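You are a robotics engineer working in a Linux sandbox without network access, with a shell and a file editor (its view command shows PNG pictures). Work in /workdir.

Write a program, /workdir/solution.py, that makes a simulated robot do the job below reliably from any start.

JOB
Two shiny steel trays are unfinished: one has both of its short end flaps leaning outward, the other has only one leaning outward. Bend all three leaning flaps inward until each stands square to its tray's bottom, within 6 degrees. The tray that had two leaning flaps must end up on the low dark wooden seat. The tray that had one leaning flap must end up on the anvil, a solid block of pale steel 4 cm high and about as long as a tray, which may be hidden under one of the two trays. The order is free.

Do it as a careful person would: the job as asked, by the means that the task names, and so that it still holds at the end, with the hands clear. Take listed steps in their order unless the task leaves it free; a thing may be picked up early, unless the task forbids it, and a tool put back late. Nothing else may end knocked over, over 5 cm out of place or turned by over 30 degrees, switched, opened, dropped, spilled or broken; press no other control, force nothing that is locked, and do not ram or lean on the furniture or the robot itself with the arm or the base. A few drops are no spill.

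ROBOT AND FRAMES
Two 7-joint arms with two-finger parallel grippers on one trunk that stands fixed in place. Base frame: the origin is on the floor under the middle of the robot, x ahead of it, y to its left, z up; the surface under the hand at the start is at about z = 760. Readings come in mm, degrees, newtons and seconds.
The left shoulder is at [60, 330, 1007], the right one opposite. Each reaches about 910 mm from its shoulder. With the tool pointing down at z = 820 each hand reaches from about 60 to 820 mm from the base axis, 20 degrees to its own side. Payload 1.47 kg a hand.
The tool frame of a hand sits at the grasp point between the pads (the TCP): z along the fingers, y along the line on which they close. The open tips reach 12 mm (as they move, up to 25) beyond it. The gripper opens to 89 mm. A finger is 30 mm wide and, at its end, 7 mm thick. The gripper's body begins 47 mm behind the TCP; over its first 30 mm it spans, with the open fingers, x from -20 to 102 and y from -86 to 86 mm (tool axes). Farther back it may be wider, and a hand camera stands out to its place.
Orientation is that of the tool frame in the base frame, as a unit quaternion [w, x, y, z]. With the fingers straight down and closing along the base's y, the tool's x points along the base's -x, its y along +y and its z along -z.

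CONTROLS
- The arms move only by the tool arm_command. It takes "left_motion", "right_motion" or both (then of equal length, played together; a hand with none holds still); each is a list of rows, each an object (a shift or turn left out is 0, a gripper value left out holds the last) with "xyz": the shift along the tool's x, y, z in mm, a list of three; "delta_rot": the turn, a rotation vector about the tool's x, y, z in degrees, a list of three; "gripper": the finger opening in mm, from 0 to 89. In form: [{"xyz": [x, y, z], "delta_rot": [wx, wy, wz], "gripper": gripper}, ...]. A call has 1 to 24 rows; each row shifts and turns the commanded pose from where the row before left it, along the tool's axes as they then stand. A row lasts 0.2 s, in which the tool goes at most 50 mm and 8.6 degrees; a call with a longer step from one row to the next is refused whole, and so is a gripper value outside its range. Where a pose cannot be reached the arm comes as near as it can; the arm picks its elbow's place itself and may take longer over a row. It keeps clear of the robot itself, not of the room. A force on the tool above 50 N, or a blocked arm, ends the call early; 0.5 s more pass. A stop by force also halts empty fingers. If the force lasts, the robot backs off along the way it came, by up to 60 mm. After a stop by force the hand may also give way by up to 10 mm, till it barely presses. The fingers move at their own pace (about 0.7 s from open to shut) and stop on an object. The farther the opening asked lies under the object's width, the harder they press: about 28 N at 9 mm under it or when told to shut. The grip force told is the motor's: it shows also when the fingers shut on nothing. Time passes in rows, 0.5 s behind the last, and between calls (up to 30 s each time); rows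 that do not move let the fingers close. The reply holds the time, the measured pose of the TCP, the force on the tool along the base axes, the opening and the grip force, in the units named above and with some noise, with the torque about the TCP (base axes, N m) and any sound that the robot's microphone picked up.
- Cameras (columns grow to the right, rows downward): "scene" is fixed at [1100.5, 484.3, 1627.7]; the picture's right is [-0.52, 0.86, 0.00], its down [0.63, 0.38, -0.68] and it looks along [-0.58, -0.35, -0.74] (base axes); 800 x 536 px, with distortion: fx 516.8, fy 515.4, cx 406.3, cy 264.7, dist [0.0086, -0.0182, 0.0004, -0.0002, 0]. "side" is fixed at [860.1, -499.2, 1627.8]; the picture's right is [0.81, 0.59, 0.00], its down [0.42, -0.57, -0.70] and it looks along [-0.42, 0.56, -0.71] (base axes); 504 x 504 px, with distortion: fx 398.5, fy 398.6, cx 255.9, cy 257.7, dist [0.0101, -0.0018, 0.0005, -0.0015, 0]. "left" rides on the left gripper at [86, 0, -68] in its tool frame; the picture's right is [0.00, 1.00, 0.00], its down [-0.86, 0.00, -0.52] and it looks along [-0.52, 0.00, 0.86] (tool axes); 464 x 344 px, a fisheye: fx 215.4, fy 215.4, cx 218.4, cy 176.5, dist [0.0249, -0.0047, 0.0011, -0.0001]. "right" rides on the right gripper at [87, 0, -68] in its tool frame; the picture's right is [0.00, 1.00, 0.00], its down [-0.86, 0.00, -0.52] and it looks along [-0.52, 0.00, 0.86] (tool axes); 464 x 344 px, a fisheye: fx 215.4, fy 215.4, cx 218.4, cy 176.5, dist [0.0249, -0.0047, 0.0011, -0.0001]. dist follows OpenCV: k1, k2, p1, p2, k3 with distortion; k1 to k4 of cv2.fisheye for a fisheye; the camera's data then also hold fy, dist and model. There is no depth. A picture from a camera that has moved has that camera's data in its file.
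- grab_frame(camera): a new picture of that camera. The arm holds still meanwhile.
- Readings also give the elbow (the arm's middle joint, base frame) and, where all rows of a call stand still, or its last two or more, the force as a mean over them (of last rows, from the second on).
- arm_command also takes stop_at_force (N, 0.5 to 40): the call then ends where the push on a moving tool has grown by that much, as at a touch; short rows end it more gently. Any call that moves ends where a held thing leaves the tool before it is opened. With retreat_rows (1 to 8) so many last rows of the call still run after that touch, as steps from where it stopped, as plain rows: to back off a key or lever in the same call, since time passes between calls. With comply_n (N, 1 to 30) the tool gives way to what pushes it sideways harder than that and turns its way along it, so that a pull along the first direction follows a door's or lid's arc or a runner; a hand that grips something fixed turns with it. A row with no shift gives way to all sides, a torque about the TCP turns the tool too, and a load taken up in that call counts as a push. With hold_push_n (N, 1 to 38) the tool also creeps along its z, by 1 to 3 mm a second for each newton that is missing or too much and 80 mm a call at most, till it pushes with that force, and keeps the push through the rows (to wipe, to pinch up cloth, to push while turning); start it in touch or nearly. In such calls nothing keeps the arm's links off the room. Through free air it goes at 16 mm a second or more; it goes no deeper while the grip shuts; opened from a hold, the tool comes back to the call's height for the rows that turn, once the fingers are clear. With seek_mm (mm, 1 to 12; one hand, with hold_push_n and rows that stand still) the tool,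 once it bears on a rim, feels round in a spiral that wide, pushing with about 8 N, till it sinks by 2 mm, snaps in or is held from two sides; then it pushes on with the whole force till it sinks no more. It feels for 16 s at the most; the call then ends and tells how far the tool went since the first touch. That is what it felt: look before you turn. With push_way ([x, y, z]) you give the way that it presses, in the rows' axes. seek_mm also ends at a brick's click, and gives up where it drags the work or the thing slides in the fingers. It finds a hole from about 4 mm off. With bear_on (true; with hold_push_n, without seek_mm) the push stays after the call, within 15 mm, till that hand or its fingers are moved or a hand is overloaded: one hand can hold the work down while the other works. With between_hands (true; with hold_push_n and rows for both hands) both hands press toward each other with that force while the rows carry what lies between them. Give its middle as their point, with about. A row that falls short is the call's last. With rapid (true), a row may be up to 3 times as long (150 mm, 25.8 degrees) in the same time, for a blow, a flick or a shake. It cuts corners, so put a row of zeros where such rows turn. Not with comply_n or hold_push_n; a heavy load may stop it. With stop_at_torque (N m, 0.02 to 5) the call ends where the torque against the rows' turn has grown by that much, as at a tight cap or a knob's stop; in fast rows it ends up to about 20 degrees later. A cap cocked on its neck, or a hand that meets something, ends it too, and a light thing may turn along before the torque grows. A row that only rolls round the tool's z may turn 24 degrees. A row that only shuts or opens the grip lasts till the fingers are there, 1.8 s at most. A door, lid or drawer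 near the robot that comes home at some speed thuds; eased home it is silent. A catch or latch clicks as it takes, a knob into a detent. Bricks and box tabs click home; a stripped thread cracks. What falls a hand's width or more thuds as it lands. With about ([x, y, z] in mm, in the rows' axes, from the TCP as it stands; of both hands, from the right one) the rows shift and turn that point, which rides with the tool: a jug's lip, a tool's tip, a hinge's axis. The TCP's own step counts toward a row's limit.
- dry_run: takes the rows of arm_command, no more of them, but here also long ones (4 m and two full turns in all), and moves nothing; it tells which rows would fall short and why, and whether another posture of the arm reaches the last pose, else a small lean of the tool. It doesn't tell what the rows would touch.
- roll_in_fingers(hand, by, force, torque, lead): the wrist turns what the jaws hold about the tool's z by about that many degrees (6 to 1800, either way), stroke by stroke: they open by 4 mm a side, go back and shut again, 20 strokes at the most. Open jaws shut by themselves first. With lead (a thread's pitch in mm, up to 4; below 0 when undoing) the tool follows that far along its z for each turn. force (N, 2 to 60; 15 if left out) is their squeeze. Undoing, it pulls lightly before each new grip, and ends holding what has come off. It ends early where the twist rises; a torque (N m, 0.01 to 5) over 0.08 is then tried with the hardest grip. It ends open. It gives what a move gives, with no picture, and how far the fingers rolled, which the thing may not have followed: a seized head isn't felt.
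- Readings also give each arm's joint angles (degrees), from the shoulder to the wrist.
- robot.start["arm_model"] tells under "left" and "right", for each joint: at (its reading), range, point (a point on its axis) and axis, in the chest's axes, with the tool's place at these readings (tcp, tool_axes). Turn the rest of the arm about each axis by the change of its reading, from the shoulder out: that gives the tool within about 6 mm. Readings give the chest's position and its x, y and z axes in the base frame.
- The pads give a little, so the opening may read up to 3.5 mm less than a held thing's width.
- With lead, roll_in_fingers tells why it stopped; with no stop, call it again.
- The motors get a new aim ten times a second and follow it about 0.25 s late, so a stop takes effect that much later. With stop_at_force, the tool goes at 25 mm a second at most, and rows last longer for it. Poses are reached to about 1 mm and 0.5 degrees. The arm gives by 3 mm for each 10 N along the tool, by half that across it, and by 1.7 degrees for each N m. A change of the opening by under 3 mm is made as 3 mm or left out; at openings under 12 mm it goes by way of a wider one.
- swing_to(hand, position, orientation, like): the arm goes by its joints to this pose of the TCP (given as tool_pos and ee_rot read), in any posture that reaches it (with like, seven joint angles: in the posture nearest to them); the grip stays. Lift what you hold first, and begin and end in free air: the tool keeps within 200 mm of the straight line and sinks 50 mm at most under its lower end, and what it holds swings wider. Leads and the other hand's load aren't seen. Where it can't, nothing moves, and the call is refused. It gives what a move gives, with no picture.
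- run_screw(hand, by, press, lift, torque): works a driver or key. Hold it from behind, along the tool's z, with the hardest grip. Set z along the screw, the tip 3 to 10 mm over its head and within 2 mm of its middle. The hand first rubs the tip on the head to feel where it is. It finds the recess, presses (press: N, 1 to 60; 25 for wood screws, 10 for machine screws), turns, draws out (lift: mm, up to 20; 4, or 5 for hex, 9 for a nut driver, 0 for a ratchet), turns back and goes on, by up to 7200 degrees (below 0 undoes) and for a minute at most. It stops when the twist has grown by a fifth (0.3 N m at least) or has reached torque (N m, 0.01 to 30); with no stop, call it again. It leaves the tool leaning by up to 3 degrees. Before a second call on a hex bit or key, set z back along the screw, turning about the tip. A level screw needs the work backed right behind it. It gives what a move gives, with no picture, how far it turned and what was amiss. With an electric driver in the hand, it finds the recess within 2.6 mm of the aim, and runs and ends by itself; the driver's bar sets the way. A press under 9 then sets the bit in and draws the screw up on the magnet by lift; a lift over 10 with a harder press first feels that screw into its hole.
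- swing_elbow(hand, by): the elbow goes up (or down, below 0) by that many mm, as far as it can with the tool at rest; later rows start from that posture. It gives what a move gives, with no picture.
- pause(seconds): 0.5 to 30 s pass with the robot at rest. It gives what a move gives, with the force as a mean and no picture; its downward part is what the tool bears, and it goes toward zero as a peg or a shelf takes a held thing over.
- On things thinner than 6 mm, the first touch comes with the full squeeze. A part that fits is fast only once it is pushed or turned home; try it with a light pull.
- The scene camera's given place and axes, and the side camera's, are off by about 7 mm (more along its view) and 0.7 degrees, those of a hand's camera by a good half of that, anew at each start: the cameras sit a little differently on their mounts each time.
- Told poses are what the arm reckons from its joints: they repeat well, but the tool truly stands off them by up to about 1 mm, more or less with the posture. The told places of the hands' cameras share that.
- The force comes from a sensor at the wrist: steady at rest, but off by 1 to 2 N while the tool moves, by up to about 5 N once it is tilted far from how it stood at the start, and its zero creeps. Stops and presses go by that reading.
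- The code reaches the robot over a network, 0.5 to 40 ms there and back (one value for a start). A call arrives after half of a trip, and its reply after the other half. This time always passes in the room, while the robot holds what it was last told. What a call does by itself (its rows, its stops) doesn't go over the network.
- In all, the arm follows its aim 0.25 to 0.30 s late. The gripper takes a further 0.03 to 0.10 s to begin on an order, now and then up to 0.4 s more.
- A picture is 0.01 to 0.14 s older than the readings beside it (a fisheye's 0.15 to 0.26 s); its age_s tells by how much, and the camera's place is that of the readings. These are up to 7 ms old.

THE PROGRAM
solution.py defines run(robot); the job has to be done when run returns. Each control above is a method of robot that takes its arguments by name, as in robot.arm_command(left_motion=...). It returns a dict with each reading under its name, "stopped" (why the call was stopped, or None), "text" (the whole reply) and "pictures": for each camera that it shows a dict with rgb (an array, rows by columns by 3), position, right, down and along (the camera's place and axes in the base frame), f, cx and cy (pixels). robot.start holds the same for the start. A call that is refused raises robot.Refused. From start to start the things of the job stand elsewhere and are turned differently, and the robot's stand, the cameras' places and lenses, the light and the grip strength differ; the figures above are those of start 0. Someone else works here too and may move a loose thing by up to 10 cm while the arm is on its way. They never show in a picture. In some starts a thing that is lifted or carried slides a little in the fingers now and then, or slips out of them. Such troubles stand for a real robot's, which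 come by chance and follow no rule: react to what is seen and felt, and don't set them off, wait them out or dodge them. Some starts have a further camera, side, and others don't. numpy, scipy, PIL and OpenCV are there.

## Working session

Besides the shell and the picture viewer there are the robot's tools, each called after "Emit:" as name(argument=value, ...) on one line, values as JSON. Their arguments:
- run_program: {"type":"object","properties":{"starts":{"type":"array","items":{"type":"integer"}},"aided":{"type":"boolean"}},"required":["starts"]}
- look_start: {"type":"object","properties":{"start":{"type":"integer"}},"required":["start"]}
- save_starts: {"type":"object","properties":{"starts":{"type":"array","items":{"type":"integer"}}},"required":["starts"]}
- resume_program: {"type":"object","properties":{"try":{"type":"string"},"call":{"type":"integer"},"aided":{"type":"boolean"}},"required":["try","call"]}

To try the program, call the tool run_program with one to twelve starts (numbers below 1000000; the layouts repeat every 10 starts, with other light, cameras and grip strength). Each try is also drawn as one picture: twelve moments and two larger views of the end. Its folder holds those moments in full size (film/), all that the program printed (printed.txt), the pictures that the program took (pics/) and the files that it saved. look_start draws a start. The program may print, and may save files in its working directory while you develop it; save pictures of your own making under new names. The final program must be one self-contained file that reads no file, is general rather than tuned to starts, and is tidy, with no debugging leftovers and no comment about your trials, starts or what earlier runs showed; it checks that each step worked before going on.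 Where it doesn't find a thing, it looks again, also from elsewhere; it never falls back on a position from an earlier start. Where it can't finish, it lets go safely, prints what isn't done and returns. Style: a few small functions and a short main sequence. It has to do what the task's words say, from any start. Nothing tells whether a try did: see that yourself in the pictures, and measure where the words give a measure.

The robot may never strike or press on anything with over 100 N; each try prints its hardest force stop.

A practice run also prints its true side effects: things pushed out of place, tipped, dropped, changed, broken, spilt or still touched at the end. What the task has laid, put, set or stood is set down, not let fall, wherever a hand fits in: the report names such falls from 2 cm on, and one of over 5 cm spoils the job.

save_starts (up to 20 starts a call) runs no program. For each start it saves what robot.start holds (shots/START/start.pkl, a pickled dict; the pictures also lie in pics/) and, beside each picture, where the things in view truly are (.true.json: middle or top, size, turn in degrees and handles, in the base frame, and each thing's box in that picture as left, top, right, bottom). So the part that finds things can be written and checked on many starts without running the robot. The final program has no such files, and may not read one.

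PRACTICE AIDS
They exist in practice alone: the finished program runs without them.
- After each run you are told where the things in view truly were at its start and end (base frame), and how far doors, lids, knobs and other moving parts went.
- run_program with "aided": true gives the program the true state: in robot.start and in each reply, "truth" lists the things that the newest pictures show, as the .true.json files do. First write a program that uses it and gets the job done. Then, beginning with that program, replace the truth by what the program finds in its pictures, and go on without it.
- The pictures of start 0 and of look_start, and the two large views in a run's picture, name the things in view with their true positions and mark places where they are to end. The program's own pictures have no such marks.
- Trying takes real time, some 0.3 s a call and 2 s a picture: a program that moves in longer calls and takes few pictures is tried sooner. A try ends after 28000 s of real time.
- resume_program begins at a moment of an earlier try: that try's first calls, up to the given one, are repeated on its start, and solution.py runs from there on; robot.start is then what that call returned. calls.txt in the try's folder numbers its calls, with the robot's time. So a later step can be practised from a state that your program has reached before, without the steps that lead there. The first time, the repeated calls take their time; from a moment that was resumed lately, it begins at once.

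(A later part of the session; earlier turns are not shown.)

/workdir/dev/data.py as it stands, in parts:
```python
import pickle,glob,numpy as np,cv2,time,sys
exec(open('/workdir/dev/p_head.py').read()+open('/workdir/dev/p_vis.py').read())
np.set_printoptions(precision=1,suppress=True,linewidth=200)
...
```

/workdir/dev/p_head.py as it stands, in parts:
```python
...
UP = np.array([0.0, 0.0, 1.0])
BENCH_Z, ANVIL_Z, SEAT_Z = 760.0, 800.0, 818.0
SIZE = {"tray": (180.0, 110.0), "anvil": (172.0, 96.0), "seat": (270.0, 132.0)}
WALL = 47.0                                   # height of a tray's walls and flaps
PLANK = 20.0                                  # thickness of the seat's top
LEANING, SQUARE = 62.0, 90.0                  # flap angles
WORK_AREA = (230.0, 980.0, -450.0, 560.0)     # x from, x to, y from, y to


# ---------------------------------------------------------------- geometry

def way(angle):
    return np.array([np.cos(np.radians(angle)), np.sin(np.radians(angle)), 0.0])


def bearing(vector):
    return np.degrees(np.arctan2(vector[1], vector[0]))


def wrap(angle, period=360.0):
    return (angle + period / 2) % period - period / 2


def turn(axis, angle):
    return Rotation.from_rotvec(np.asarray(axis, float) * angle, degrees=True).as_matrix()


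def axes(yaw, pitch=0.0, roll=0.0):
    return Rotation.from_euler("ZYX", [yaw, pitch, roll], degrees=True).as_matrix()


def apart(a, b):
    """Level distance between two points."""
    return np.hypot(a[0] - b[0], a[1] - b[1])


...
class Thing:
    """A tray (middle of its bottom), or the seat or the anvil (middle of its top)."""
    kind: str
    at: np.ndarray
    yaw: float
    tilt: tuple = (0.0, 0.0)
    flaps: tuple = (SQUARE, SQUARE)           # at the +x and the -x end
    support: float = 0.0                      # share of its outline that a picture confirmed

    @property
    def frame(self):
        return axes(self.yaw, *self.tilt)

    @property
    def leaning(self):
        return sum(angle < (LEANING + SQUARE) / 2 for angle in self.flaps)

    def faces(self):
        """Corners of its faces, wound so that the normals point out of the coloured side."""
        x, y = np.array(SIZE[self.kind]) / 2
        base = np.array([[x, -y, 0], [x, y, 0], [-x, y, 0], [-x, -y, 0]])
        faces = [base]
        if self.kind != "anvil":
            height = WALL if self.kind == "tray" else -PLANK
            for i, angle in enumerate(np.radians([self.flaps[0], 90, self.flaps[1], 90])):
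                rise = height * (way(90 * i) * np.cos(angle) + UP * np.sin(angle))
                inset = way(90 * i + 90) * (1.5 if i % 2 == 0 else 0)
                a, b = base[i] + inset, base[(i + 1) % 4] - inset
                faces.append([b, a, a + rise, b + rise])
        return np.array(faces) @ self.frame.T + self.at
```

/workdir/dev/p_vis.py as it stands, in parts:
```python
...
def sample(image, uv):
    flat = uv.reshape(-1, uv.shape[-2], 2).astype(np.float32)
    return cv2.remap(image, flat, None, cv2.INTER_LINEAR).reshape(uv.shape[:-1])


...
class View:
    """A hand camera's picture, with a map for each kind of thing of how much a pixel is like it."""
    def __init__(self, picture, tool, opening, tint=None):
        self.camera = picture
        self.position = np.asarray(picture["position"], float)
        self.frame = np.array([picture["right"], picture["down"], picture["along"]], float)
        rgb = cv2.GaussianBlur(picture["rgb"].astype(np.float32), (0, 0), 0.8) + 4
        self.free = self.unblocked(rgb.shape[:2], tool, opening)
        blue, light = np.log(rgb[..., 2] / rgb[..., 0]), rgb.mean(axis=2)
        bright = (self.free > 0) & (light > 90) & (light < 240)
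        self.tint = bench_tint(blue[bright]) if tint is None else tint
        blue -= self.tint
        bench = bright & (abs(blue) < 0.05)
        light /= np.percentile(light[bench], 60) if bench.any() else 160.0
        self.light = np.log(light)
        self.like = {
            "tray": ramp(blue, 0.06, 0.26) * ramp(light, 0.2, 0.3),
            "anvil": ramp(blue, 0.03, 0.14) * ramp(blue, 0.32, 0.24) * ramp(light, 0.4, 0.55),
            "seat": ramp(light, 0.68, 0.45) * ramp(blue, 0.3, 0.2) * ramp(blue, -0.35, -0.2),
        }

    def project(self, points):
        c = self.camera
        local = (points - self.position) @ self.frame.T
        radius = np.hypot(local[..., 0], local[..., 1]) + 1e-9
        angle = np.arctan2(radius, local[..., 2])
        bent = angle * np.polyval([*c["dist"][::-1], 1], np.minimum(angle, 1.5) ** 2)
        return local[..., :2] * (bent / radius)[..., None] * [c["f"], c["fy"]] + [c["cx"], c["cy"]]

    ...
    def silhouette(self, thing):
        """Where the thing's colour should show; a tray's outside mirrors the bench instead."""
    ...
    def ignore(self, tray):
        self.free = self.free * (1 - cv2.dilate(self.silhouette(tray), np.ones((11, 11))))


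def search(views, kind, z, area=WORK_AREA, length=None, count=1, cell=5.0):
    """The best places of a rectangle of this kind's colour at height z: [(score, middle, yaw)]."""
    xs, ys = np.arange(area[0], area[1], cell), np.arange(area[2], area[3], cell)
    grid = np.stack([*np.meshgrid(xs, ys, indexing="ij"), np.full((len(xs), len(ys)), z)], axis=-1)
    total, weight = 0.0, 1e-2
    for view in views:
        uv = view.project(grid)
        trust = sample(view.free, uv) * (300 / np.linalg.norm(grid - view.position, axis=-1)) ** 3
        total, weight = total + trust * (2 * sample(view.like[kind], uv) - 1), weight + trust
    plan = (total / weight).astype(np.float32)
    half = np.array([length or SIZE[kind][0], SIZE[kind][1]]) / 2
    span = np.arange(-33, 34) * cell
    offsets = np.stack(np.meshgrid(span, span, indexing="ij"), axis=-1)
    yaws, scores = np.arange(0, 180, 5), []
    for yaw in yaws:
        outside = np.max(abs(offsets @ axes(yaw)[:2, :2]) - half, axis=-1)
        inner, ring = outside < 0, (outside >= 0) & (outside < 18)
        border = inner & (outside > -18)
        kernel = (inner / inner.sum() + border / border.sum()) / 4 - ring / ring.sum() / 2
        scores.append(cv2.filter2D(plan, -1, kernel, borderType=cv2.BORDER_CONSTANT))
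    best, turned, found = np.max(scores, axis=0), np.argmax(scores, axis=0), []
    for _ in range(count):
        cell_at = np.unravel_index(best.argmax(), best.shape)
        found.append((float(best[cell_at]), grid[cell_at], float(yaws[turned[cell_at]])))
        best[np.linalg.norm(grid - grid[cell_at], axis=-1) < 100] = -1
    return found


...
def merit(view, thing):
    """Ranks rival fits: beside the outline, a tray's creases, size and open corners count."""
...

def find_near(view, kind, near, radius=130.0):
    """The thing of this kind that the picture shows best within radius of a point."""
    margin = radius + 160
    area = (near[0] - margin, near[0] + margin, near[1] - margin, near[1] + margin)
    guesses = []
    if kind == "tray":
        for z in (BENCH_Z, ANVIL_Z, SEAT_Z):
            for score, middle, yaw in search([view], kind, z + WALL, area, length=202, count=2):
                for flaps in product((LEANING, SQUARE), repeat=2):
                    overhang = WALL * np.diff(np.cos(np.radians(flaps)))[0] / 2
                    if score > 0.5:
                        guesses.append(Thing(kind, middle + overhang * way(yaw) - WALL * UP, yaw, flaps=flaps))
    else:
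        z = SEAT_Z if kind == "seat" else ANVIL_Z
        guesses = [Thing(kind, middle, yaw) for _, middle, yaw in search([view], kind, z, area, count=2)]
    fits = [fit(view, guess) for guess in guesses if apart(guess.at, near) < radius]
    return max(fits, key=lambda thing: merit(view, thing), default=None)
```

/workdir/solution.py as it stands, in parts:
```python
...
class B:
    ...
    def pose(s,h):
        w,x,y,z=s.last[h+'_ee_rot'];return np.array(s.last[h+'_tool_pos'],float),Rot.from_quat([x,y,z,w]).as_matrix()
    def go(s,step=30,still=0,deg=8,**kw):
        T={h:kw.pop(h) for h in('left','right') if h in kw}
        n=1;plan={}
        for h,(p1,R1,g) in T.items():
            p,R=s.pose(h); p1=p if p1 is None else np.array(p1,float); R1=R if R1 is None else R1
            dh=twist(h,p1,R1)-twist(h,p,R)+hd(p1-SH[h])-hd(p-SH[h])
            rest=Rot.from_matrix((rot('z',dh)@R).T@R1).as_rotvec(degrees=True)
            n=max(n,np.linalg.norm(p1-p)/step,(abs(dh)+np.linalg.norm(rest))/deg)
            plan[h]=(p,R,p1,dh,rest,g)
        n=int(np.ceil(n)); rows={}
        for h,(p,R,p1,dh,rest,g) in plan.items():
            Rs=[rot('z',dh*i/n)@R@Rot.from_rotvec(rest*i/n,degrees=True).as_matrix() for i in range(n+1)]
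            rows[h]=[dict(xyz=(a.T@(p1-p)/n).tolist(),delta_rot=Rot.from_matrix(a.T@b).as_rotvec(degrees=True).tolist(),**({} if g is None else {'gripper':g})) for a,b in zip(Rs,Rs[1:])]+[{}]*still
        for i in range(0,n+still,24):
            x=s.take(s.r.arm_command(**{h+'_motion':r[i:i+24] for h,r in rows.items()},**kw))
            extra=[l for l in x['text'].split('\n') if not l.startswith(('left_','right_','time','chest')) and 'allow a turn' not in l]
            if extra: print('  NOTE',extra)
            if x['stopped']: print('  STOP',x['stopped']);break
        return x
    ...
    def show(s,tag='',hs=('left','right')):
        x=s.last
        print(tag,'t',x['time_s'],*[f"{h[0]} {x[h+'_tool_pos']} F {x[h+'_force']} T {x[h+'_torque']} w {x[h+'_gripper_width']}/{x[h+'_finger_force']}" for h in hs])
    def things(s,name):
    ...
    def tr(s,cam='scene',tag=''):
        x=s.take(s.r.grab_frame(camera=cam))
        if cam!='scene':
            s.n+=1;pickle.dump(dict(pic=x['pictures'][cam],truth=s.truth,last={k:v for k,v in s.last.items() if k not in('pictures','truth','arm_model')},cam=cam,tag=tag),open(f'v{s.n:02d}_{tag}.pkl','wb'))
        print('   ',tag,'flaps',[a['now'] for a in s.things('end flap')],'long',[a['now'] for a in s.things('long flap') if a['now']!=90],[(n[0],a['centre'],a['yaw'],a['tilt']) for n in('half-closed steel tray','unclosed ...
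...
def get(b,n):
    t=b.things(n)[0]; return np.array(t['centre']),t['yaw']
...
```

```bash
cd /workdir && python - <<'E'
s=open('dev/p_vis.py').read()
a=s.index("def find_near(")
s=s[:a]+'''def things_near(view, kind, near, radius=140.0):
    """The things of this kind that the picture shows within radius of a point, nearest first."""
    margin = radius + 160
    area = (near[0] - margin, near[0] + margin, near[1] - margin, near[1] + margin)
    guesses = []
    for z in LEVELS[kind]:
        for score, middle, yaw in search([view], kind, z, area, count=2):
            if score > 0.4 and apart(middle, near) < radius:
                for flaps in product((LEANING, SQUARE) if kind == "tray" else (SQUARE,), repeat=2):
                    overhang = WALL * np.diff(np.cos(np.radians(flaps)))[0] / 2
                    guesses.append(Thing(kind, middle + overhang * way(yaw), yaw, flaps=flaps))
    found = []
    for thing in sorted((fit(view, guess) for guess in guesses), key=lambda thing: -merit(view, thing)):
        if thing.support > CLEAR and all(apart(thing.at, other.at) > 80 for other in found):
            found.append(thing)
    return sorted(found, key=lambda thing: apart(thing.at, near))
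'''
s=s.replace('''def search(views, kind, z, area=WORK_AREA, length=None, count=1, cell=5.0):
    """The best places of a rectangle of this kind's colour at height z: [(score, middle, yaw)]."""
''','''def search(views, kind, z, area=WORK_AREA, count=3, cell=5.0):
    """The best places for a thing of this kind at height z: [(score, middle, yaw)]."""
    rim, overhang = (WALL, 11) if kind == "tray" else (0, 0)
''').replace('''        uv = view.project(grid)
''','''        uv = view.project(grid + rim * UP)
''').replace('''(300 / np.linalg.norm(grid - view.position, axis=-1)) ** 3''','''(300 / np.linalg.norm(grid + rim * UP - view.position, axis=-1)) ** 3''').replace('''    half = np.array([length or SIZE[kind][0], SIZE[kind][1]]) / 2
''','''    half = np.array(SIZE[kind]) / 2 + [overhang, 0]
''')
open('dev/p_vis.py','w').write(s)
s=open('dev/p_head.py').read()
s=s.replace('''WALL = 47.0 ''','''LEVELS = {"tray": (BENCH_Z, ANVIL_Z, SEAT_Z), "anvil": (ANVIL_Z,), "seat": (SEAT_Z,)}
WALL = 47.0 ''')
s=s.replace('''y from, y to
''','''y from, y to
CLEAR = 0.7                                   # share of an outline that has to show for a thing to count

SIDE = {"left": 1, "right": -1}
SHOULDER = {hand: np.array([60.0, 330.0 * side, 1007.0]) for hand, side in SIDE.items()}
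PARKED = {hand: np.array([380.0, 430.0 * side, 1080.0]) for hand, side in SIDE.items()}
CAMERA = np.array([86.0, 0.0, -68.0])         # a hand's camera in its tool frame
SURVEYS = (                                   # x, y, z and heading of each hand
    {"left": (600, 330, 1120, 80), "right": (480, -130, 1120, 0)},
    {"left": (480, 130, 1120, 0), "right": (560, -300, 1120, -60)},
    {"left": (650, 200, 1100, -10), "right": (360, -200, 1140, 30)},
)
''')
s=s.replace('''    def faces(self):''','''    @property
    def level(self):
        return np.hypot(*self.tilt) < 5

    def stands_at(self, z):
        return self.level and abs(self.at[2] - z) < 9

    def faces(self):''')
open('dev/p_head.py','w').write(s)
E
cat > dev/p_act.py <<'E'


# ---------------------------------------------------------------- moving

class Setback(Exception):
    """A step did not work out."""


def down(heading, pitch=0.0):
    """Tool axes with the fingers down and the camera toward the heading."""
    return axes(heading, -pitch, 180)


def twist(hand, position, frame):
    """How far the wrist is turned from its middle; it turns about 170 either way."""
    return wrap(bearing(frame[:, 0]) - bearing(position - SHOULDER[hand]))


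def overreach(hand, position, frame):
    """By how much a pose lies beyond the arm's easy reach."""
    wrist = position - 247 * frame[:, 2] - SHOULDER[hand]
    ahead = wrist @ frame[:, 2]
    return max(0.0, np.hypot(ahead, np.sqrt(wrist @ wrist - ahead ** 2) - 76) - 622)


def turn_between(hand, start, end):
    """The turn about the vertical that keeps the wrist in its range, and the turn left over."""
    first, last = (twist(hand, *pose) + bearing(pose[0] - SHOULDER[hand]) for pose in (start, end))
    rest = (axes(last - first) @ start[1]).T @ end[1]
    return last - first, Rotation.from_matrix(rest).as_rotvec(degrees=True)


def rows_between(hand, start, end, count):
    spin, rest = turn_between(hand, start, end)
    frames = [axes(spin * share) @ start[1] @ turn(rest, share) for share in np.linspace(0, 1, count + 1)]
    return [{"xyz": (a.T @ (end[0] - start[0]) / count).tolist(),
             "delta_rot": Rotation.from_matrix(a.T @ b).as_rotvec(degrees=True).tolist()}
            for a, b in zip(frames, frames[1:])]


def shifted(pose, shift):
    return pose[0] + shift, pose[1]


class Cell:
    """The robot with its newest readings, and what it has found out so far."""

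    def __init__(self, robot):
        self.robot, self.readings = robot, robot.start
        self.tint = dict.fromkeys(SIDE)
        self.mount_error = {hand: np.zeros(3) for hand in SIDE}
        self.known = {}                       # name: the thing as last seen
        self.doubted = []                     # places at which a thing seemed to have gone

    def pose(self, hand):
        frame = Rotation.from_quat(np.roll(self.readings[hand + "_ee_rot"], -1)).as_matrix()
        return np.array(self.readings[hand + "_tool_pos"], float), frame

    def holds(self, hand):
        return 0.35 < self.readings[hand + "_gripper_width"] < 6

    def look(self, hand):
        tool = self.pose(hand)
        picture = dict(self.robot.grab_frame(camera=hand)["pictures"][hand])
        picture["position"] = picture["position"] - tool[1] @ self.mount_error[hand]
        view = View(picture, tool, self.readings[hand + "_gripper_width"], self.tint[hand])
        self.tint[hand] = view.tint
        return view

    def steer(self, poses, step=30, opening=None, rest=0, **options):
        """Takes each hand straight toward its pose. Gives the reason if the robot stopped early."""
        count = 1
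        for hand, pose in poses.items():
            spin, tilt = turn_between(hand, self.pose(hand), pose)
            count = max(count, np.linalg.norm(pose[0] - self.pose(hand)[0]) / step,
                        (abs(spin) + np.linalg.norm(tilt)) / min(8, step / 4))
        count = int(np.ceil(count))
        grip = {} if opening is None else {"gripper": opening}
        rows = {hand: [row | grip for row in rows_between(hand, self.pose(hand), pose, count)] + [{}] * rest
                for hand, pose in poses.items()}
        for first in range(0, count + rest, 24):
            motions = {hand + "_motion": rows[hand][first:first + 24] for hand in rows}
            self.readings = self.robot.arm_command(**motions, **options)
            if self.readings["stopped"]:
                return self.readings["stopped"]
        return None

    def go(self, poses, **options):
        """Steers through free air, and makes sure that the hands arrive."""
        for tolerance in (2.5, 12):
            stopped = self.steer(poses, **options)
            if stopped:
                raise Setback(f"a move was cut short: {stopped}")
            if all(np.linalg.norm(self.pose(hand)[0] - pose[0]) < tolerance for hand, pose in poses.items()):
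                return
        raise Setback("a hand can't get to its place")

    def shift(self, shifts, **options):
        return self.steer({hand: shifted(self.pose(hand), shift) for hand, shift in shifts.items()}, **options)

    def grip(self, hand, opening):
        self.readings = self.robot.arm_command(**{hand + "_motion": [{"gripper": opening}, {}, {}]})

    def park(self, *hands):
        away = {hand: (PARKED[hand], down(0)) for hand in hands if apart(self.pose(hand)[0], PARKED[hand]) > 20}
        if away:
            self.go(away, opening=89)


def unfold(cell):
    """Brings both arms into a posture from which the whole bench is in reach."""
    for hand in ("right", "left"):
        azimuth = bearing(PARKED[hand] - SHOULDER[hand]) * -SIDE[hand]
        try:
            cell.readings = cell.robot.swing_to(hand=hand, position=PARKED[hand].tolist(), orientation=[0, 1, 0, 0],
                                                like=[azimuth, 0, 0, 105, 0, 80, azimuth])
        except cell.robot.Refused:
            cell.park(hand)


def set_down(cell, hand, lowest):
    """Lowers a held tray till it stands, lets go of it and rises."""
    cell.shift({hand: UP * (lowest - cell.pose(hand)[0][2])}, step=4, stop_at_force=5)
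    cell.grip(hand, 45)
    cell.shift({hand: 80 * UP})


def withdraw(cell):
    """Lets go of what a hand still holds and lifts both hands clear of the work."""
    for hand in SIDE:
        if cell.holds(hand):
            set_down(cell, hand, BENCH_Z + GRASP - 5)
        if cell.pose(hand)[0][2] < 940:
            cell.shift({hand: UP * (950 - cell.pose(hand)[0][2])}, step=15)


# ---------------------------------------------------------------- finding

def look_at(cell, thing, slant=0.0, hand=None):
    """A view of the thing from above, with its length across the picture unless slanted."""
    hand = hand or ("left" if thing.at[1] > 0 else "right")
    cell.park(*(other for other in SIDE if other != hand))
    target = np.array([*thing.at[:2], max(thing.at[2] + WALL * (thing.kind == "tray"), BENCH_Z + WALL)])
    azimuth = bearing(target - SHOULDER[hand])
    heading = azimuth + wrap(thing.yaw + 90 - azimuth, 180) + slant
    for lean in range(0, 50, 5):
        frame = turn(way(azimuth - 90), lean) @ down(heading)
        position = target - frame @ (280 * np.array([-0.22, 0, 0.975]) + CAMERA)
        if not overreach(hand, position, frame):
            break
    cell.go({hand: (position, frame)}, opening=89)
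    return cell.look(hand)


def likely_places(cell, kind, last_seen):
    """Where the thing was last seen, then what looks like it from one survey after the other."""
    if last_seen:
        yield last_seen
    for survey in SURVEYS:
        cell.park(*(hand for hand in SIDE if apart(cell.pose(hand)[0], survey[hand]) > 20))
        cell.go({hand: (np.array(pose[:3], float), down(pose[3])) for hand, pose in survey.items()}, opening=89)
        views, tried = [cell.look(hand) for hand in SIDE], []
        places = [place for z in LEVELS[kind] for place in search(views, kind, z)]
        for score, middle, yaw in sorted(places, key=lambda place: -place[0]):
            if score > 0.45 and all(apart(middle, other) > 80 for other in tried):
                tried.append(middle)
                yield Thing(kind, middle, yaw)


def is_it(cell, name, thing):
    """Tells the trays apart by their leaning flaps, or by where they were last seen."""
    last_seen = cell.known.get(name)
    if thing.kind != "tray" or not last_seen:
        return thing.leaning == WANTED[name][1]
    distance = apart(thing.at, last_seen.at)
    return distance < 45 or (distance < 250 and thing.leaning == last_seen.leaning)


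def settled(thing):
    """The thing exactly at the height of what it stands on, if it does."""
    for z in LEVELS[thing.kind]:
        if thing.stands_at(z):
            return replace(thing, at=np.array([*thing.at[:2], z]), tilt=(0.0, 0.0))
    return thing


def find(cell, name, slant=0.0):
    """Finds the named thing and measures it in a view that is centred on it."""
    kind = WANTED[name][0]
    for place in likely_places(cell, kind, cell.known.get(name)):
        for _ in range(3):
            things = things_near(look_at(cell, place, slant), kind, place.at)
            thing = next((thing for thing in things if is_it(cell, name, thing)), None)
            if not thing:
                break
            if apart(thing.at, place.at) < 35 and abs(wrap(thing.yaw - place.yaw, 180)) < 20:
                cell.known[name] = settled(thing)
                return cell.known[name]
            place = thing
    raise Setback(f"the {name} isn't to be seen")


def calibrate(cell, hand, name):
    """Finds how far a camera sits off its stated place, from views of a tray at two headings."""
    for _ in range(3):
        tray = cell.known[name]
        floor = BENCH_Z if tray.at[2] < (BENCH_Z + ANVIL_Z) / 2 else ANVIL_Z
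        equations, sights = [], []
        for slant in (-60, 60):
            sights.append(fit(look_at(cell, tray, slant, hand), tray, (30, 30, 15, 10, 1, 1, 2, 2)))
            equations.append(np.c_[cell.pose(hand)[1], np.eye(3)[:, :2]])
        seen = np.concatenate([sight.at - floor * UP for sight in sights])
        error = np.linalg.lstsq(np.vstack(equations), seen, rcond=None)[0][:3]
        if min(sight.support for sight in sights) > CLEAR and np.linalg.norm(error) < 18:
            cell.mount_error[hand] = error
            return
        find(cell, name)


def confirm(cell, view, thing):
    """Makes sure that a thing hasn't been moved since it was measured."""
    seen = fit(view, thing, (20, 20, 4, 5, 1, 1, 2, 2))
    unmoved = seen.support > CLEAR and apart(seen.at, thing.at) < 10 and abs(seen.yaw - thing.yaw) < 6
    found_there_again = any(apart(thing.at, place) < 5 for place in cell.doubted)
    if not unmoved and not found_there_again:
        cell.doubted.append(thing.at)
        raise Setback(f"the {thing.kind} isn't where it was")


# ---------------------------------------------------------------- working

def squeeze(cell, name):
    """Presses both end flaps upright between the flat fronts of the two hands' fingers."""
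    tray = cell.known[name]
    outward = {hand: side * way(tray.yaw % 180) for hand, side in SIDE.items()}

    def beside_ends(height):
        return {hand: (tray.at + 146 * out + height * UP, down(bearing(out))) for hand, out in outward.items()}

    cell.go(beside_ends(150), opening=89)
    confirm(cell, cell.look("left"), tray)
    cell.go(beside_ends(85), opening=55, step=20)
    cell.go(beside_ends(35), step=10, stop_at_force=8)
    for stride in (36, *[7] * 8):
        gap = {hand: (cell.pose(hand)[0] - tray.at) @ out for hand, out in outward.items()}
        push = max(cell.readings[hand + "_force"] @ out for hand, out in outward.items())
        if sum(gap.values()) < 2 * PRESSED + 2.2 or push > 40:
            break
        if cell.shift({hand: -out * min(gap[hand] - PRESSED, stride) for hand, out in outward.items()}, step=4, rest=3):
            break
    cell.shift({hand: 25 * out for hand, out in outward.items()}, step=8)
    cell.shift({hand: 110 * UP for hand in SIDE})
    cell.known[name] = replace(tray, flaps=(SQUARE, SQUARE))


def hold_on(tray, wall, heading, pitch):
    """The tool's pose on the middle of a long wall."""
    return tray.at + tray.frame @ [0, wall * SIZE["tray"][1] / 2, GRASP], tray.frame @ down(heading, pitch)


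def crowding(view, tray, grasp):
    """The share of the gripper's footprint under which the picture shows other steel."""
    body = [(x, y, -47) for x in range(-20, 121, 20) for y in range(-90, 91, 30)]
    fingers = [(x, y, 15) for x in (-20, 0, 20) for y in (-45, -30, 30, 45)] * 4
    uv = view.project(np.array(body + fingers) @ grasp[1].T + grasp[0])
    return sample(view.free * view.like["tray"] * (1 - view.silhouette(tray)), uv).mean()


def plan_carry(view, hand, tray, goal):
    """Chooses the hold and the tray's turn on the goal that are easiest on the arm."""
    plans = []
    for wall, heading, pitch in product((1, -1), (0, 180), (0, -8, 8, -16, 16)):
        grasp = hold_on(tray, wall, heading, pitch)
        crowded = crowding(view, tray, grasp)
        for reverse in (0, 180):
            placed = replace(tray, at=goal.at, yaw=goal.yaw + reverse, tilt=(0.0, 0.0))
            release = hold_on(placed, wall, heading, pitch)
            aside = -wall * way(placed.yaw + 90) * (95 - SIZE[goal.kind][1] / 2)
            poses = shifted(grasp, 110 * UP), shifted(release, 30 * UP), shifted(release, 30 * UP + aside)
            cost = 0.1 * abs(turn_between(hand, grasp, release)[0]) + 0.5 * abs(pitch) + 100 * crowded
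            cost += sum(overreach(hand, *pose) + max(0, abs(twist(hand, *pose)) - 110) for pose in poses)
            plans.append((cost, grasp, release, aside, placed))
    return min(plans, key=lambda plan: plan[0])[1:]


def pick(cell, hand, tray, grasp):
    cell.go({hand: shifted(grasp, 110 * UP)}, opening=45)
    confirm(cell, cell.look(hand), tray)
    cell.go({hand: shifted(grasp, -50 * grasp[1][:, 2])}, step=20)
    cell.go({hand: grasp}, step=10, stop_at_force=6)
    confirm(cell, cell.look(hand), tray)
    cell.grip(hand, 0)
    if not cell.holds(hand):
        cell.grip(hand, 45)
        raise Setback("the fingers missed the tray's wall")


def carry(cell, name, place):
    """Takes the tray by a long wall, carries it low and stands it on the seat or the anvil."""
    tray, goal = cell.known[name], cell.known.get(place)
    covered = goal and tray.at[2] > BENCH_Z + 10 and apart(tray.at, goal.at) < 130
    goal = goal if covered else find(cell, place)
    hand = "left" if tray.at[1] + goal.at[1] > 0 else "right"
    grasp, release, aside, placed = plan_carry(look_at(cell, tray, hand=hand), hand, tray, goal)
    pick(cell, hand, tray, grasp)
    height = max(grasp[0][2], release[0][2], SEAT_Z + GRASP - 18) + 30
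    over_start, over_goal = (shifted(pose, (height - pose[0][2]) * UP) for pose in (grasp, release))
    try:
        cell.go({hand: over_start}, step=15)
        cell.go({hand: shifted(over_goal, aside)}, step=24)
        view = cell.look(hand)
        view.ignore(replace(placed, at=placed.at + cell.pose(hand)[0] - release[0]))
        confirm(cell, view, goal)
        cell.go({hand: over_goal}, step=15)
    except Setback:
        if cell.holds(hand):
            cell.steer({hand: over_start}, step=24)
        raise
    finally:
        if cell.holds(hand):
            set_down(cell, hand, min(grasp[0][2], release[0][2]) - 10)
        cell.known[name] = under_hand(cell, hand, tray, grasp)


def under_hand(cell, hand, tray, grasp):
    """Where the tray is to be looked for after the hand has let go of it or lost it."""
    position, frame = cell.pose(hand)
    turned = frame @ grasp[1].T
    at = position + turned @ (tray.at - grasp[0])
    return replace(tray, at=np.array([*at[:2], ANVIL_Z]), yaw=bearing(turned @ tray.frame[:, 0]))


def is_square(tray):
    return all(abs(angle - SQUARE) < 5 for angle in tray.flaps)


def stands_on(tray, goal):
    return (bool(goal) and tray.stands_at(goal.at[2]) and apart(tray.at, goal.at) < 15
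            and abs(wrap(tray.yaw - goal.yaw, 180)) < 10)


def finish(cell, name, place):
    """Works on a tray till a look shows it square and in its place."""
    anvil_taken = any(other != name and cell.known[other].stands_at(ANVIL_Z) for other in PLACE)
    for slant in (0, 0, 0, 20, -20, 10, -10, 30, -30, 0, 20, -20):
        try:
            tray = find(cell, name, slant)
            if is_square(tray) and stands_on(tray, cell.known.get(place)):
                return True
            if is_square(tray):
                carry(cell, name, place)
            elif tray.stands_at(ANVIL_Z) or anvil_taken:
                squeeze(cell, name)
            else:
                carry(cell, name, "anvil")
        except Setback as why:
            print(f"{name}: {why}")
            withdraw(cell)
    return False


def prepare(cell):
    """Finds both trays and trues the cameras. A raised tray hides the anvil."""
    unfold(cell)
    for name in PLACE:
        find(cell, name)
    for hand, name in zip(SIDE, sorted(PLACE, key=lambda name: -cell.known[name].at[1])):
        calibrate(cell, hand, name)
        tray = find(cell, name)
        if tray.stands_at(ANVIL_Z):
            cell.known["anvil"] = Thing("anvil", tray.at, tray.yaw)


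def run(robot):
    cell, undone = Cell(robot), list(PLACE)
    try:
        prepare(cell)
        for name, place in PLACE.items():
            if not finish(cell, name, place):
                raise Setback("no attempt worked")
            undone.remove(name)
        cell.park(*SIDE)
    except (Setback, robot.Refused) as why:
        withdraw(cell)
        print(f"Stopped: {why}")
    for name in undone:
        print(f"Not done: the {name} isn't square and on the {PLACE[name]}.")
    if not undone:
        print("Done: all flaps stand square and both trays are in their places.")
E
python - <<'E'
s=open('/workdir/dev/p_head.py').read()
s=s.replace('''
SIDE = {''','''
PLACE = {"tray with two leaning flaps": "seat", "tray with one leaning flap": "anvil"}
WANTED = {"tray with two leaning flaps": ("tray", 2), "tray with one leaning flap": ("tray", 1),
          "seat": ("seat", 0), "anvil": ("anvil", 0)}
GRASP = 30.0                                  # height of the TCP over a held tray's bottom
PRESSED = 104.5                               # from a tray's middle to the TCP of a hand on a square flap

SIDE = {''')
open('/workdir/dev/p_head.py','w').write(s)
E
cat > dev/harness.py <<'E'


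# ================= dev harness (not part of the final program)
import pickle, builtins, traceback
np.set_printoptions(precision=1,suppress=True,linewidth=200)
_log=open('log.txt','w')
def log(*a): builtins.print(*a,file=_log,flush=True)
def print(*a): log('PRINT',*a); builtins.print(*a)
_n=[0];_tag=['']
def _things(t): return [] if not t else t['things'] if isinstance(t,dict) else t
def _look(self,hand):
    tool=self.pose(hand);x=self.robot.grab_frame(camera=hand);picture=dict(x['pictures'][hand])
    picture["position"]=picture["position"]-tool[1]@self.mount_error[hand]
    view=View(picture,tool,self.readings[hand+"_gripper_width"],self.tint[hand]);self.tint[hand]=view.tint
    import sys
    f=sys._getframe(1);tag=f.f_code.co_name
    if tag in('look_at',):tag=f.f_back.f_code.co_name
    _n[0]+=1
    pickle.dump(dict(pic=picture,truth=x.get('truth'),last={k:v for k,v in self.readings.items() if k not in('pictures','truth','arm_model')},cam=hand,known=[vars(v) for v in self.known.values()]),open(f'v{_n[0]:02d}_{tag}.pkl','wb'))
    t=_things(x.get('truth'))
    log(f'look {_n[0]} {tag} {hand} t={self.readings["time_s"]}',[a['now'] for a in t if a['name']=='end flap'],[(a['name'][0],a.get('centre',a.get('top')),a['yaw'],a.get('tilt')) for a in t if a['name'] in('half-closed steel tray','unclosed steel tray','low wooden seat','anvil block')])
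    return view
Cell.look=_look
def _fmt(t): return f'{t.kind} {t.at} yaw {t.yaw:.1f} tilt {np.array(t.tilt)} flaps {np.array(t.flaps)} sup {t.support:.2f}'
def _wrap(name,after):
    f=globals()[name]
    def g(*a,**k):
        r=f(*a,**k);after(r,*a,**k);return r
    globals()[name]=g
_wrap('things_near',lambda r,*a,**k:log('   near',[_fmt(t) for t in r]))
_wrap('calibrate',lambda r,c,h,n:log('   calibrated',h,c.mount_error[h]))
_wrap('plan_carry',lambda r,v,h,t,g:log('   plan',h,r[0][0],round(twist(h,*r[0])),r[1][0],round(twist(h,*r[1])),'pitch',np.degrees(np.arcsin(r[0][1][2,0])).round(),'over',overreach(h,*shifted(r[1],30*UP+r[2])),'crowd',crowding(v,t,r[0]).round(3)))
_confirm=confirm
def confirm(cell,view,thing):
    s=fit(view,thing,(20,20,4,5,1,1,2,2));log('   confirm',thing.kind,s.at-thing.at,round(s.yaw-thing.yaw,1),round(s.support,2))
    return _confirm(cell,view,thing)
_steer=Cell.steer
def _st(self,poses,**k):
    r=_steer(self,poses,**k);x=self.readings
    extra=[l for l in x['text'].split('\n') if not l.startswith(('left_','right_','time','chest')) and 'allow a turn' not in l and 'changed by as much' not in l]
    miss=max(np.linalg.norm(self.pose(h)[0]-p[0]) for h,p in poses.items())
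    if extra or r or miss>2.5 or k.get('rest'):log('      steer',k,f'miss {miss:.1f}',*[f"{h[0]} {x[h+'_tool_pos']} F {x[h+'_force']} w {x[h+'_gripper_width']}" for h in poses],'STOP' if r else '',extra)
    return r
Cell.steer=_st
_grip=Cell.grip
def _gr(self,h,o):
    _grip(self,h,o);x=self.readings;log('      grip',h,o,x[h+'_gripper_width'],x[h+'_finger_force'],x[h+'_force'])
Cell.grip=_gr
E
cat > dev/build.sh <<'E'
#!/bin/bash
# build.sh [extra files...]
cd /workdir/dev && cat p_head.py p_vis.py p_act.py "$@" > ../solution.py && python -m py_compile ../solution.py && wc -l ../solution.py; rm -rf ../__pycache__
E
chmod +x dev/build.sh; cat > dev/x_empty.py <<'E'
_run=run
def run(robot):
    _run(robot)
    c=Cell(robot)
    for h in SIDE:
        for i in range(2):c.grip(h,0);c.grip(h,30)
E
dev/build.sh harness.py x_empty.py; python - <<'E'
exec(open('/workdir/dev/p_head.py').read()+open('/workdir/dev/p_vis.py').read()+open('/workdir/dev/p_act.py').read())
rot=lambda ax,a:Rotation.from_euler(ax,a,degrees=True).as_matrix()
print(np.abs(down(30,8)-rot('z',30)@rot('x',180)@rot('y',8)).max(), Rotation.from_matrix(down(0)).as_quat())
print(turn(way(20-90),10)@[0,0,-1])
E
```

```text
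772 ../solution.py
1.1102230246251565e-16 [1.000000e+00 0.000000e+00 0.000000e+00 6.123234e-17]
[ 0.16317591  0.05939117 -0.98480775]
```

```bash
cd /workdir && python - <<'E'
s=open('dev/p_act.py').read()
s=s.replace('''def set_down(cell, hand, lowest):''','''def set_down(cell, hand):''').replace('''UP * (lowest - cell.pose(hand)[0][2])''','''UP * (BENCH_Z + GRASP - 8 - cell.pose(hand)[0][2])''')
s=s.replace("set_down(cell, hand, BENCH_Z + GRASP - 5)","set_down(cell, hand)").replace("set_down(cell, hand, min(grasp[0][2], release[0][2]) - 10)","set_down(cell, hand)")
s=s.replace("cell.mount_error[hand] = error","cell.mount_error[hand] += error")
open('dev/p_act.py','w').write(s)
E
dev/build.sh harness.py x_empty.py
```

```text
772 ../solution.py
```

Emit:
run_program(starts=[20,27], aided=true)

```text
start 20: the program ran to its end; ended at 228 s after 120 calls; force stops 0; side effects: none; picture: runs/006_start20/film.png
truly, at the start (base frame, mm): end flap middle [490.0, -1.0, 821.0], turned to 62.0 degrees (shut 0.0, open 90.0); end flap middle [490.0, 201.0, 821.0], turned to 62.0 degrees (shut 0.0, open 90.0); half-closed steel tray middle [490.0, 100.0, 800.0], turned -90.0 degrees; low wooden seat middle [785.0, 311.0, 789.0], turned 153.0 degrees; unclosed steel tray middle [378.0, -129.0, 760.0], turned -165.0 degrees; anvil block top [490.0, 100.0, 800.0], turned -90.0 degrees; end flap middle [281.0, -156.0, 781.0], turned to 62.0 degrees (shut 0.0, open 90.0); long flap middle [435.0, 100.0, 824.0], turned to 90.0 degrees (shut 0.0, open 90.0); long flap middle [363.0, -76.0, 784.0], turned to 90.0 degrees (shut 0.0, open 90.0); long flap middle [393.0, -182.0, 784.0], turned to 90.0 degrees (shut 0.0, open 90.0); end flap middle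 [465.0, -105.0, 784.0], turned to 90.0 degrees (shut 0.0, open 90.0); long flap middle [545.0, 100.0, 824.0], turned to 90.0 degrees (shut 0.0, open 90.0); steel anvil block middle [490.0, 100.0, 780.0], turned -90.0 degrees; small steel tray middle [640.0, -325.0, 917.0], turned -168.0 degrees; small steel tray middle [608.0, -327.0, 811.0], turned -97.0 degrees; small steel tray middle [632.0, -254.0, 781.0], turned -101.0 degrees
truly, at the end (base frame, mm): end flap middle [866.0, 270.0, 842.0], turned to 89.6 degrees (shut 0.0, open 90.0); end flap middle [705.0, 352.0, 842.0], turned to 88.9 degrees (shut 0.0, open 90.0); half-closed steel tray middle [785.0, 311.0, 818.0], turned -27.0 degrees; low wooden seat middle [785.0, 311.0, 789.0], turned 153.0 degrees; unclosed steel tray middle [494.0, 98.0, 800.0], turned -90.0 degrees; anvil block top [490.0, 100.0, 800.0], turned -90.0 degrees; end flap middle [493.0, 8.0, 824.0], turned to 89.9 degrees (shut 0.0, open 90.0); small steel tray middle [640.0, -325.0, 917.0], turned -168.0 degrees; small steel tray middle [669.0, -394.0, 927.0], turned -150.0 degrees; small steel tray middle [608.0, -327.0, 811.0], turned -97.0 degrees; steel tray middle [653.0, -355.0, 864.0], turned -113.0 degrees; end flap middle [494.0, 188.0, 824.0], turned to 90.3 degrees (shut 0.0, open 90.0); red basin middle [518.0, 703.0, 834.0], turned -81.0 degrees; old orange basin middle [518.0, 703.0, 823.0], turned -90.0 degrees; long flap middle [439.0, 98.0, 824.0], turned to 90.0 degrees (shut 0.0, open 90.0); small steel tray middle [632.0, -254.0, 781.0], turned -101.0 degrees
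truly, parts that move: end flap turns from 0 (shut) to 90 (open) degrees: 62 at the start, 62 to 62 on the way, 62 at the end; end flap turns from 0 (shut) to 90 (open) degrees: 62 at the start, 62 to 62 on the way, 62 at the end; end flap turns from 0 (shut) to 90 (open) degrees: 62 at the start, 62 to 62 on the way, 62 at the end; long flap turns from 0 (shut) to 90 (open) degrees: 90 at the start, 90 to 90 on the way, 90 at the end; long flap turns from 0 (shut) to 90 (open) degrees: 90 at the start, 90 to 90 on the way, 90 at the end; long flap turns from 0 (shut) to 90 (open) degrees: 90 at the start, 90 to 90 on the way, 90 at the end; end flap turns from 0 (shut) to 90 (open) degrees: 90 at the start, 90 to 90 on the way, 90 at the end; long flap turns from 0 (shut) to 90 (open) degrees: 90 at the start, 90 to 90 on the way, 90 at the end
Done: all flaps stand square and both trays are in their places.

start 27: the program ran to its end; ended at 218 s after 123 calls; force stops 0; side effects: none; picture: runs/006_start27/film.png
truly, at the start (base frame, mm): end flap middle [540.0, -1.0, 821.0], turned to 62.0 degrees (shut 0.0, open 90.0); end flap middle [540.0, 201.0, 821.0], turned to 62.0 degrees (shut 0.0, open 90.0); half-closed steel tray middle [540.0, 100.0, 800.0], turned -90.0 degrees; low wooden seat middle [808.0, 293.0, 789.0], turned -133.0 degrees; unclosed steel tray middle [493.0, -101.0, 760.0], turned -84.0 degrees; anvil block top [540.0, 100.0, 800.0], turned -90.0 degrees; end flap middle [504.0, -202.0, 781.0], turned to 62.0 degrees (shut 0.0, open 90.0); long flap middle [485.0, 100.0, 824.0], turned to 90.0 degrees (shut 0.0, open 90.0); long flap middle [438.0, -107.0, 784.0], turned to 90.0 degrees (shut 0.0, open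 90.0); end flap middle [484.0, -12.0, 784.0], turned to 90.0 degrees (shut 0.0, open 90.0); long flap middle [595.0, 100.0, 824.0], turned to 90.0 degrees (shut 0.0, open 90.0); long flap middle [548.0, -95.0, 784.0], turned to 90.0 degrees (shut 0.0, open 90.0); steel anvil block middle [540.0, 100.0, 780.0], turned -90.0 degrees; small steel tray middle [690.0, -325.0, 917.0], turned -168.0 degrees; small steel tray middle [658.0, -327.0, 811.0], turned -97.0 degrees
truly, at the end (base frame, mm): end flap middle [747.0, 226.0, 842.0], turned to 89.7 degrees (shut 0.0, open 90.0); end flap middle [871.0, 356.0, 842.0], turned to 90.2 degrees (shut 0.0, open 90.0); half-closed steel tray middle [809.0, 291.0, 818.0], turned -134.0 degrees; low wooden seat middle [808.0, 293.0, 789.0], turned -133.0 degrees; unclosed steel tray middle [539.0, 94.0, 800.0], turned -89.0 degrees; anvil block top [540.0, 100.0, 800.0], turned -90.0 degrees; end flap middle [540.0, 4.0, 824.0], turned to 89.6 degrees (shut 0.0, open 90.0); small steel tray middle [690.0, -325.0, 917.0], turned -168.0 degrees; small steel tray middle [719.0, -394.0, 927.0], turned -150.0 degrees; end flap middle [538.0, 184.0, 824.0], turned to 90.4 degrees (shut 0.0, open 90.0); small steel tray middle [658.0, -327.0, 811.0], turned -97.0 degrees; steel tray middle [703.0, -355.0, 864.0], turned -113.0 degrees; red basin middle [568.0, 703.0, 834.0], turned -81.0 degrees; old orange basin middle [568.0, 703.0, 823.0], turned -90.0 degrees; long flap middle [484.0, 93.0, 824.0], turned to 90.0 degrees (shut 0.0, open 90.0)
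truly, parts that move: end flap turns from 0 (shut) to 90 (open) degrees: 62 at the start, 62 to 62 on the way, 62 at the end; end flap turns from 0 (shut) to 90 (open) degrees: 62 at the start, 62 to 62 on the way, 62 at the end; end flap turns from 0 (shut) to 90 (open) degrees: 62 at the start, 62 to 62 on the way, 62 at the end; long flap turns from 0 (shut) to 90 (open) degrees: 90 at the start, 90 to 90 on the way, 90 at the end; long flap turns from 0 (shut) to 90 (open) degrees: 90 at the start, 90 to 90 on the way, 90 at the end; end flap turns from 0 (shut) to 90 (open) degrees: 90 at the start, 90 to 90 on the way, 90 at the end; long flap turns from 0 (shut) to 90 (open) degrees: 90 at the start, 90 to 90 on the way, 90 at the end; long flap turns from 0 (shut) to 90 (open) degrees: 90 at the start, 90 to 90 on the way, 90 at the end
Done: all flaps stand square and both trays are in their places.
```

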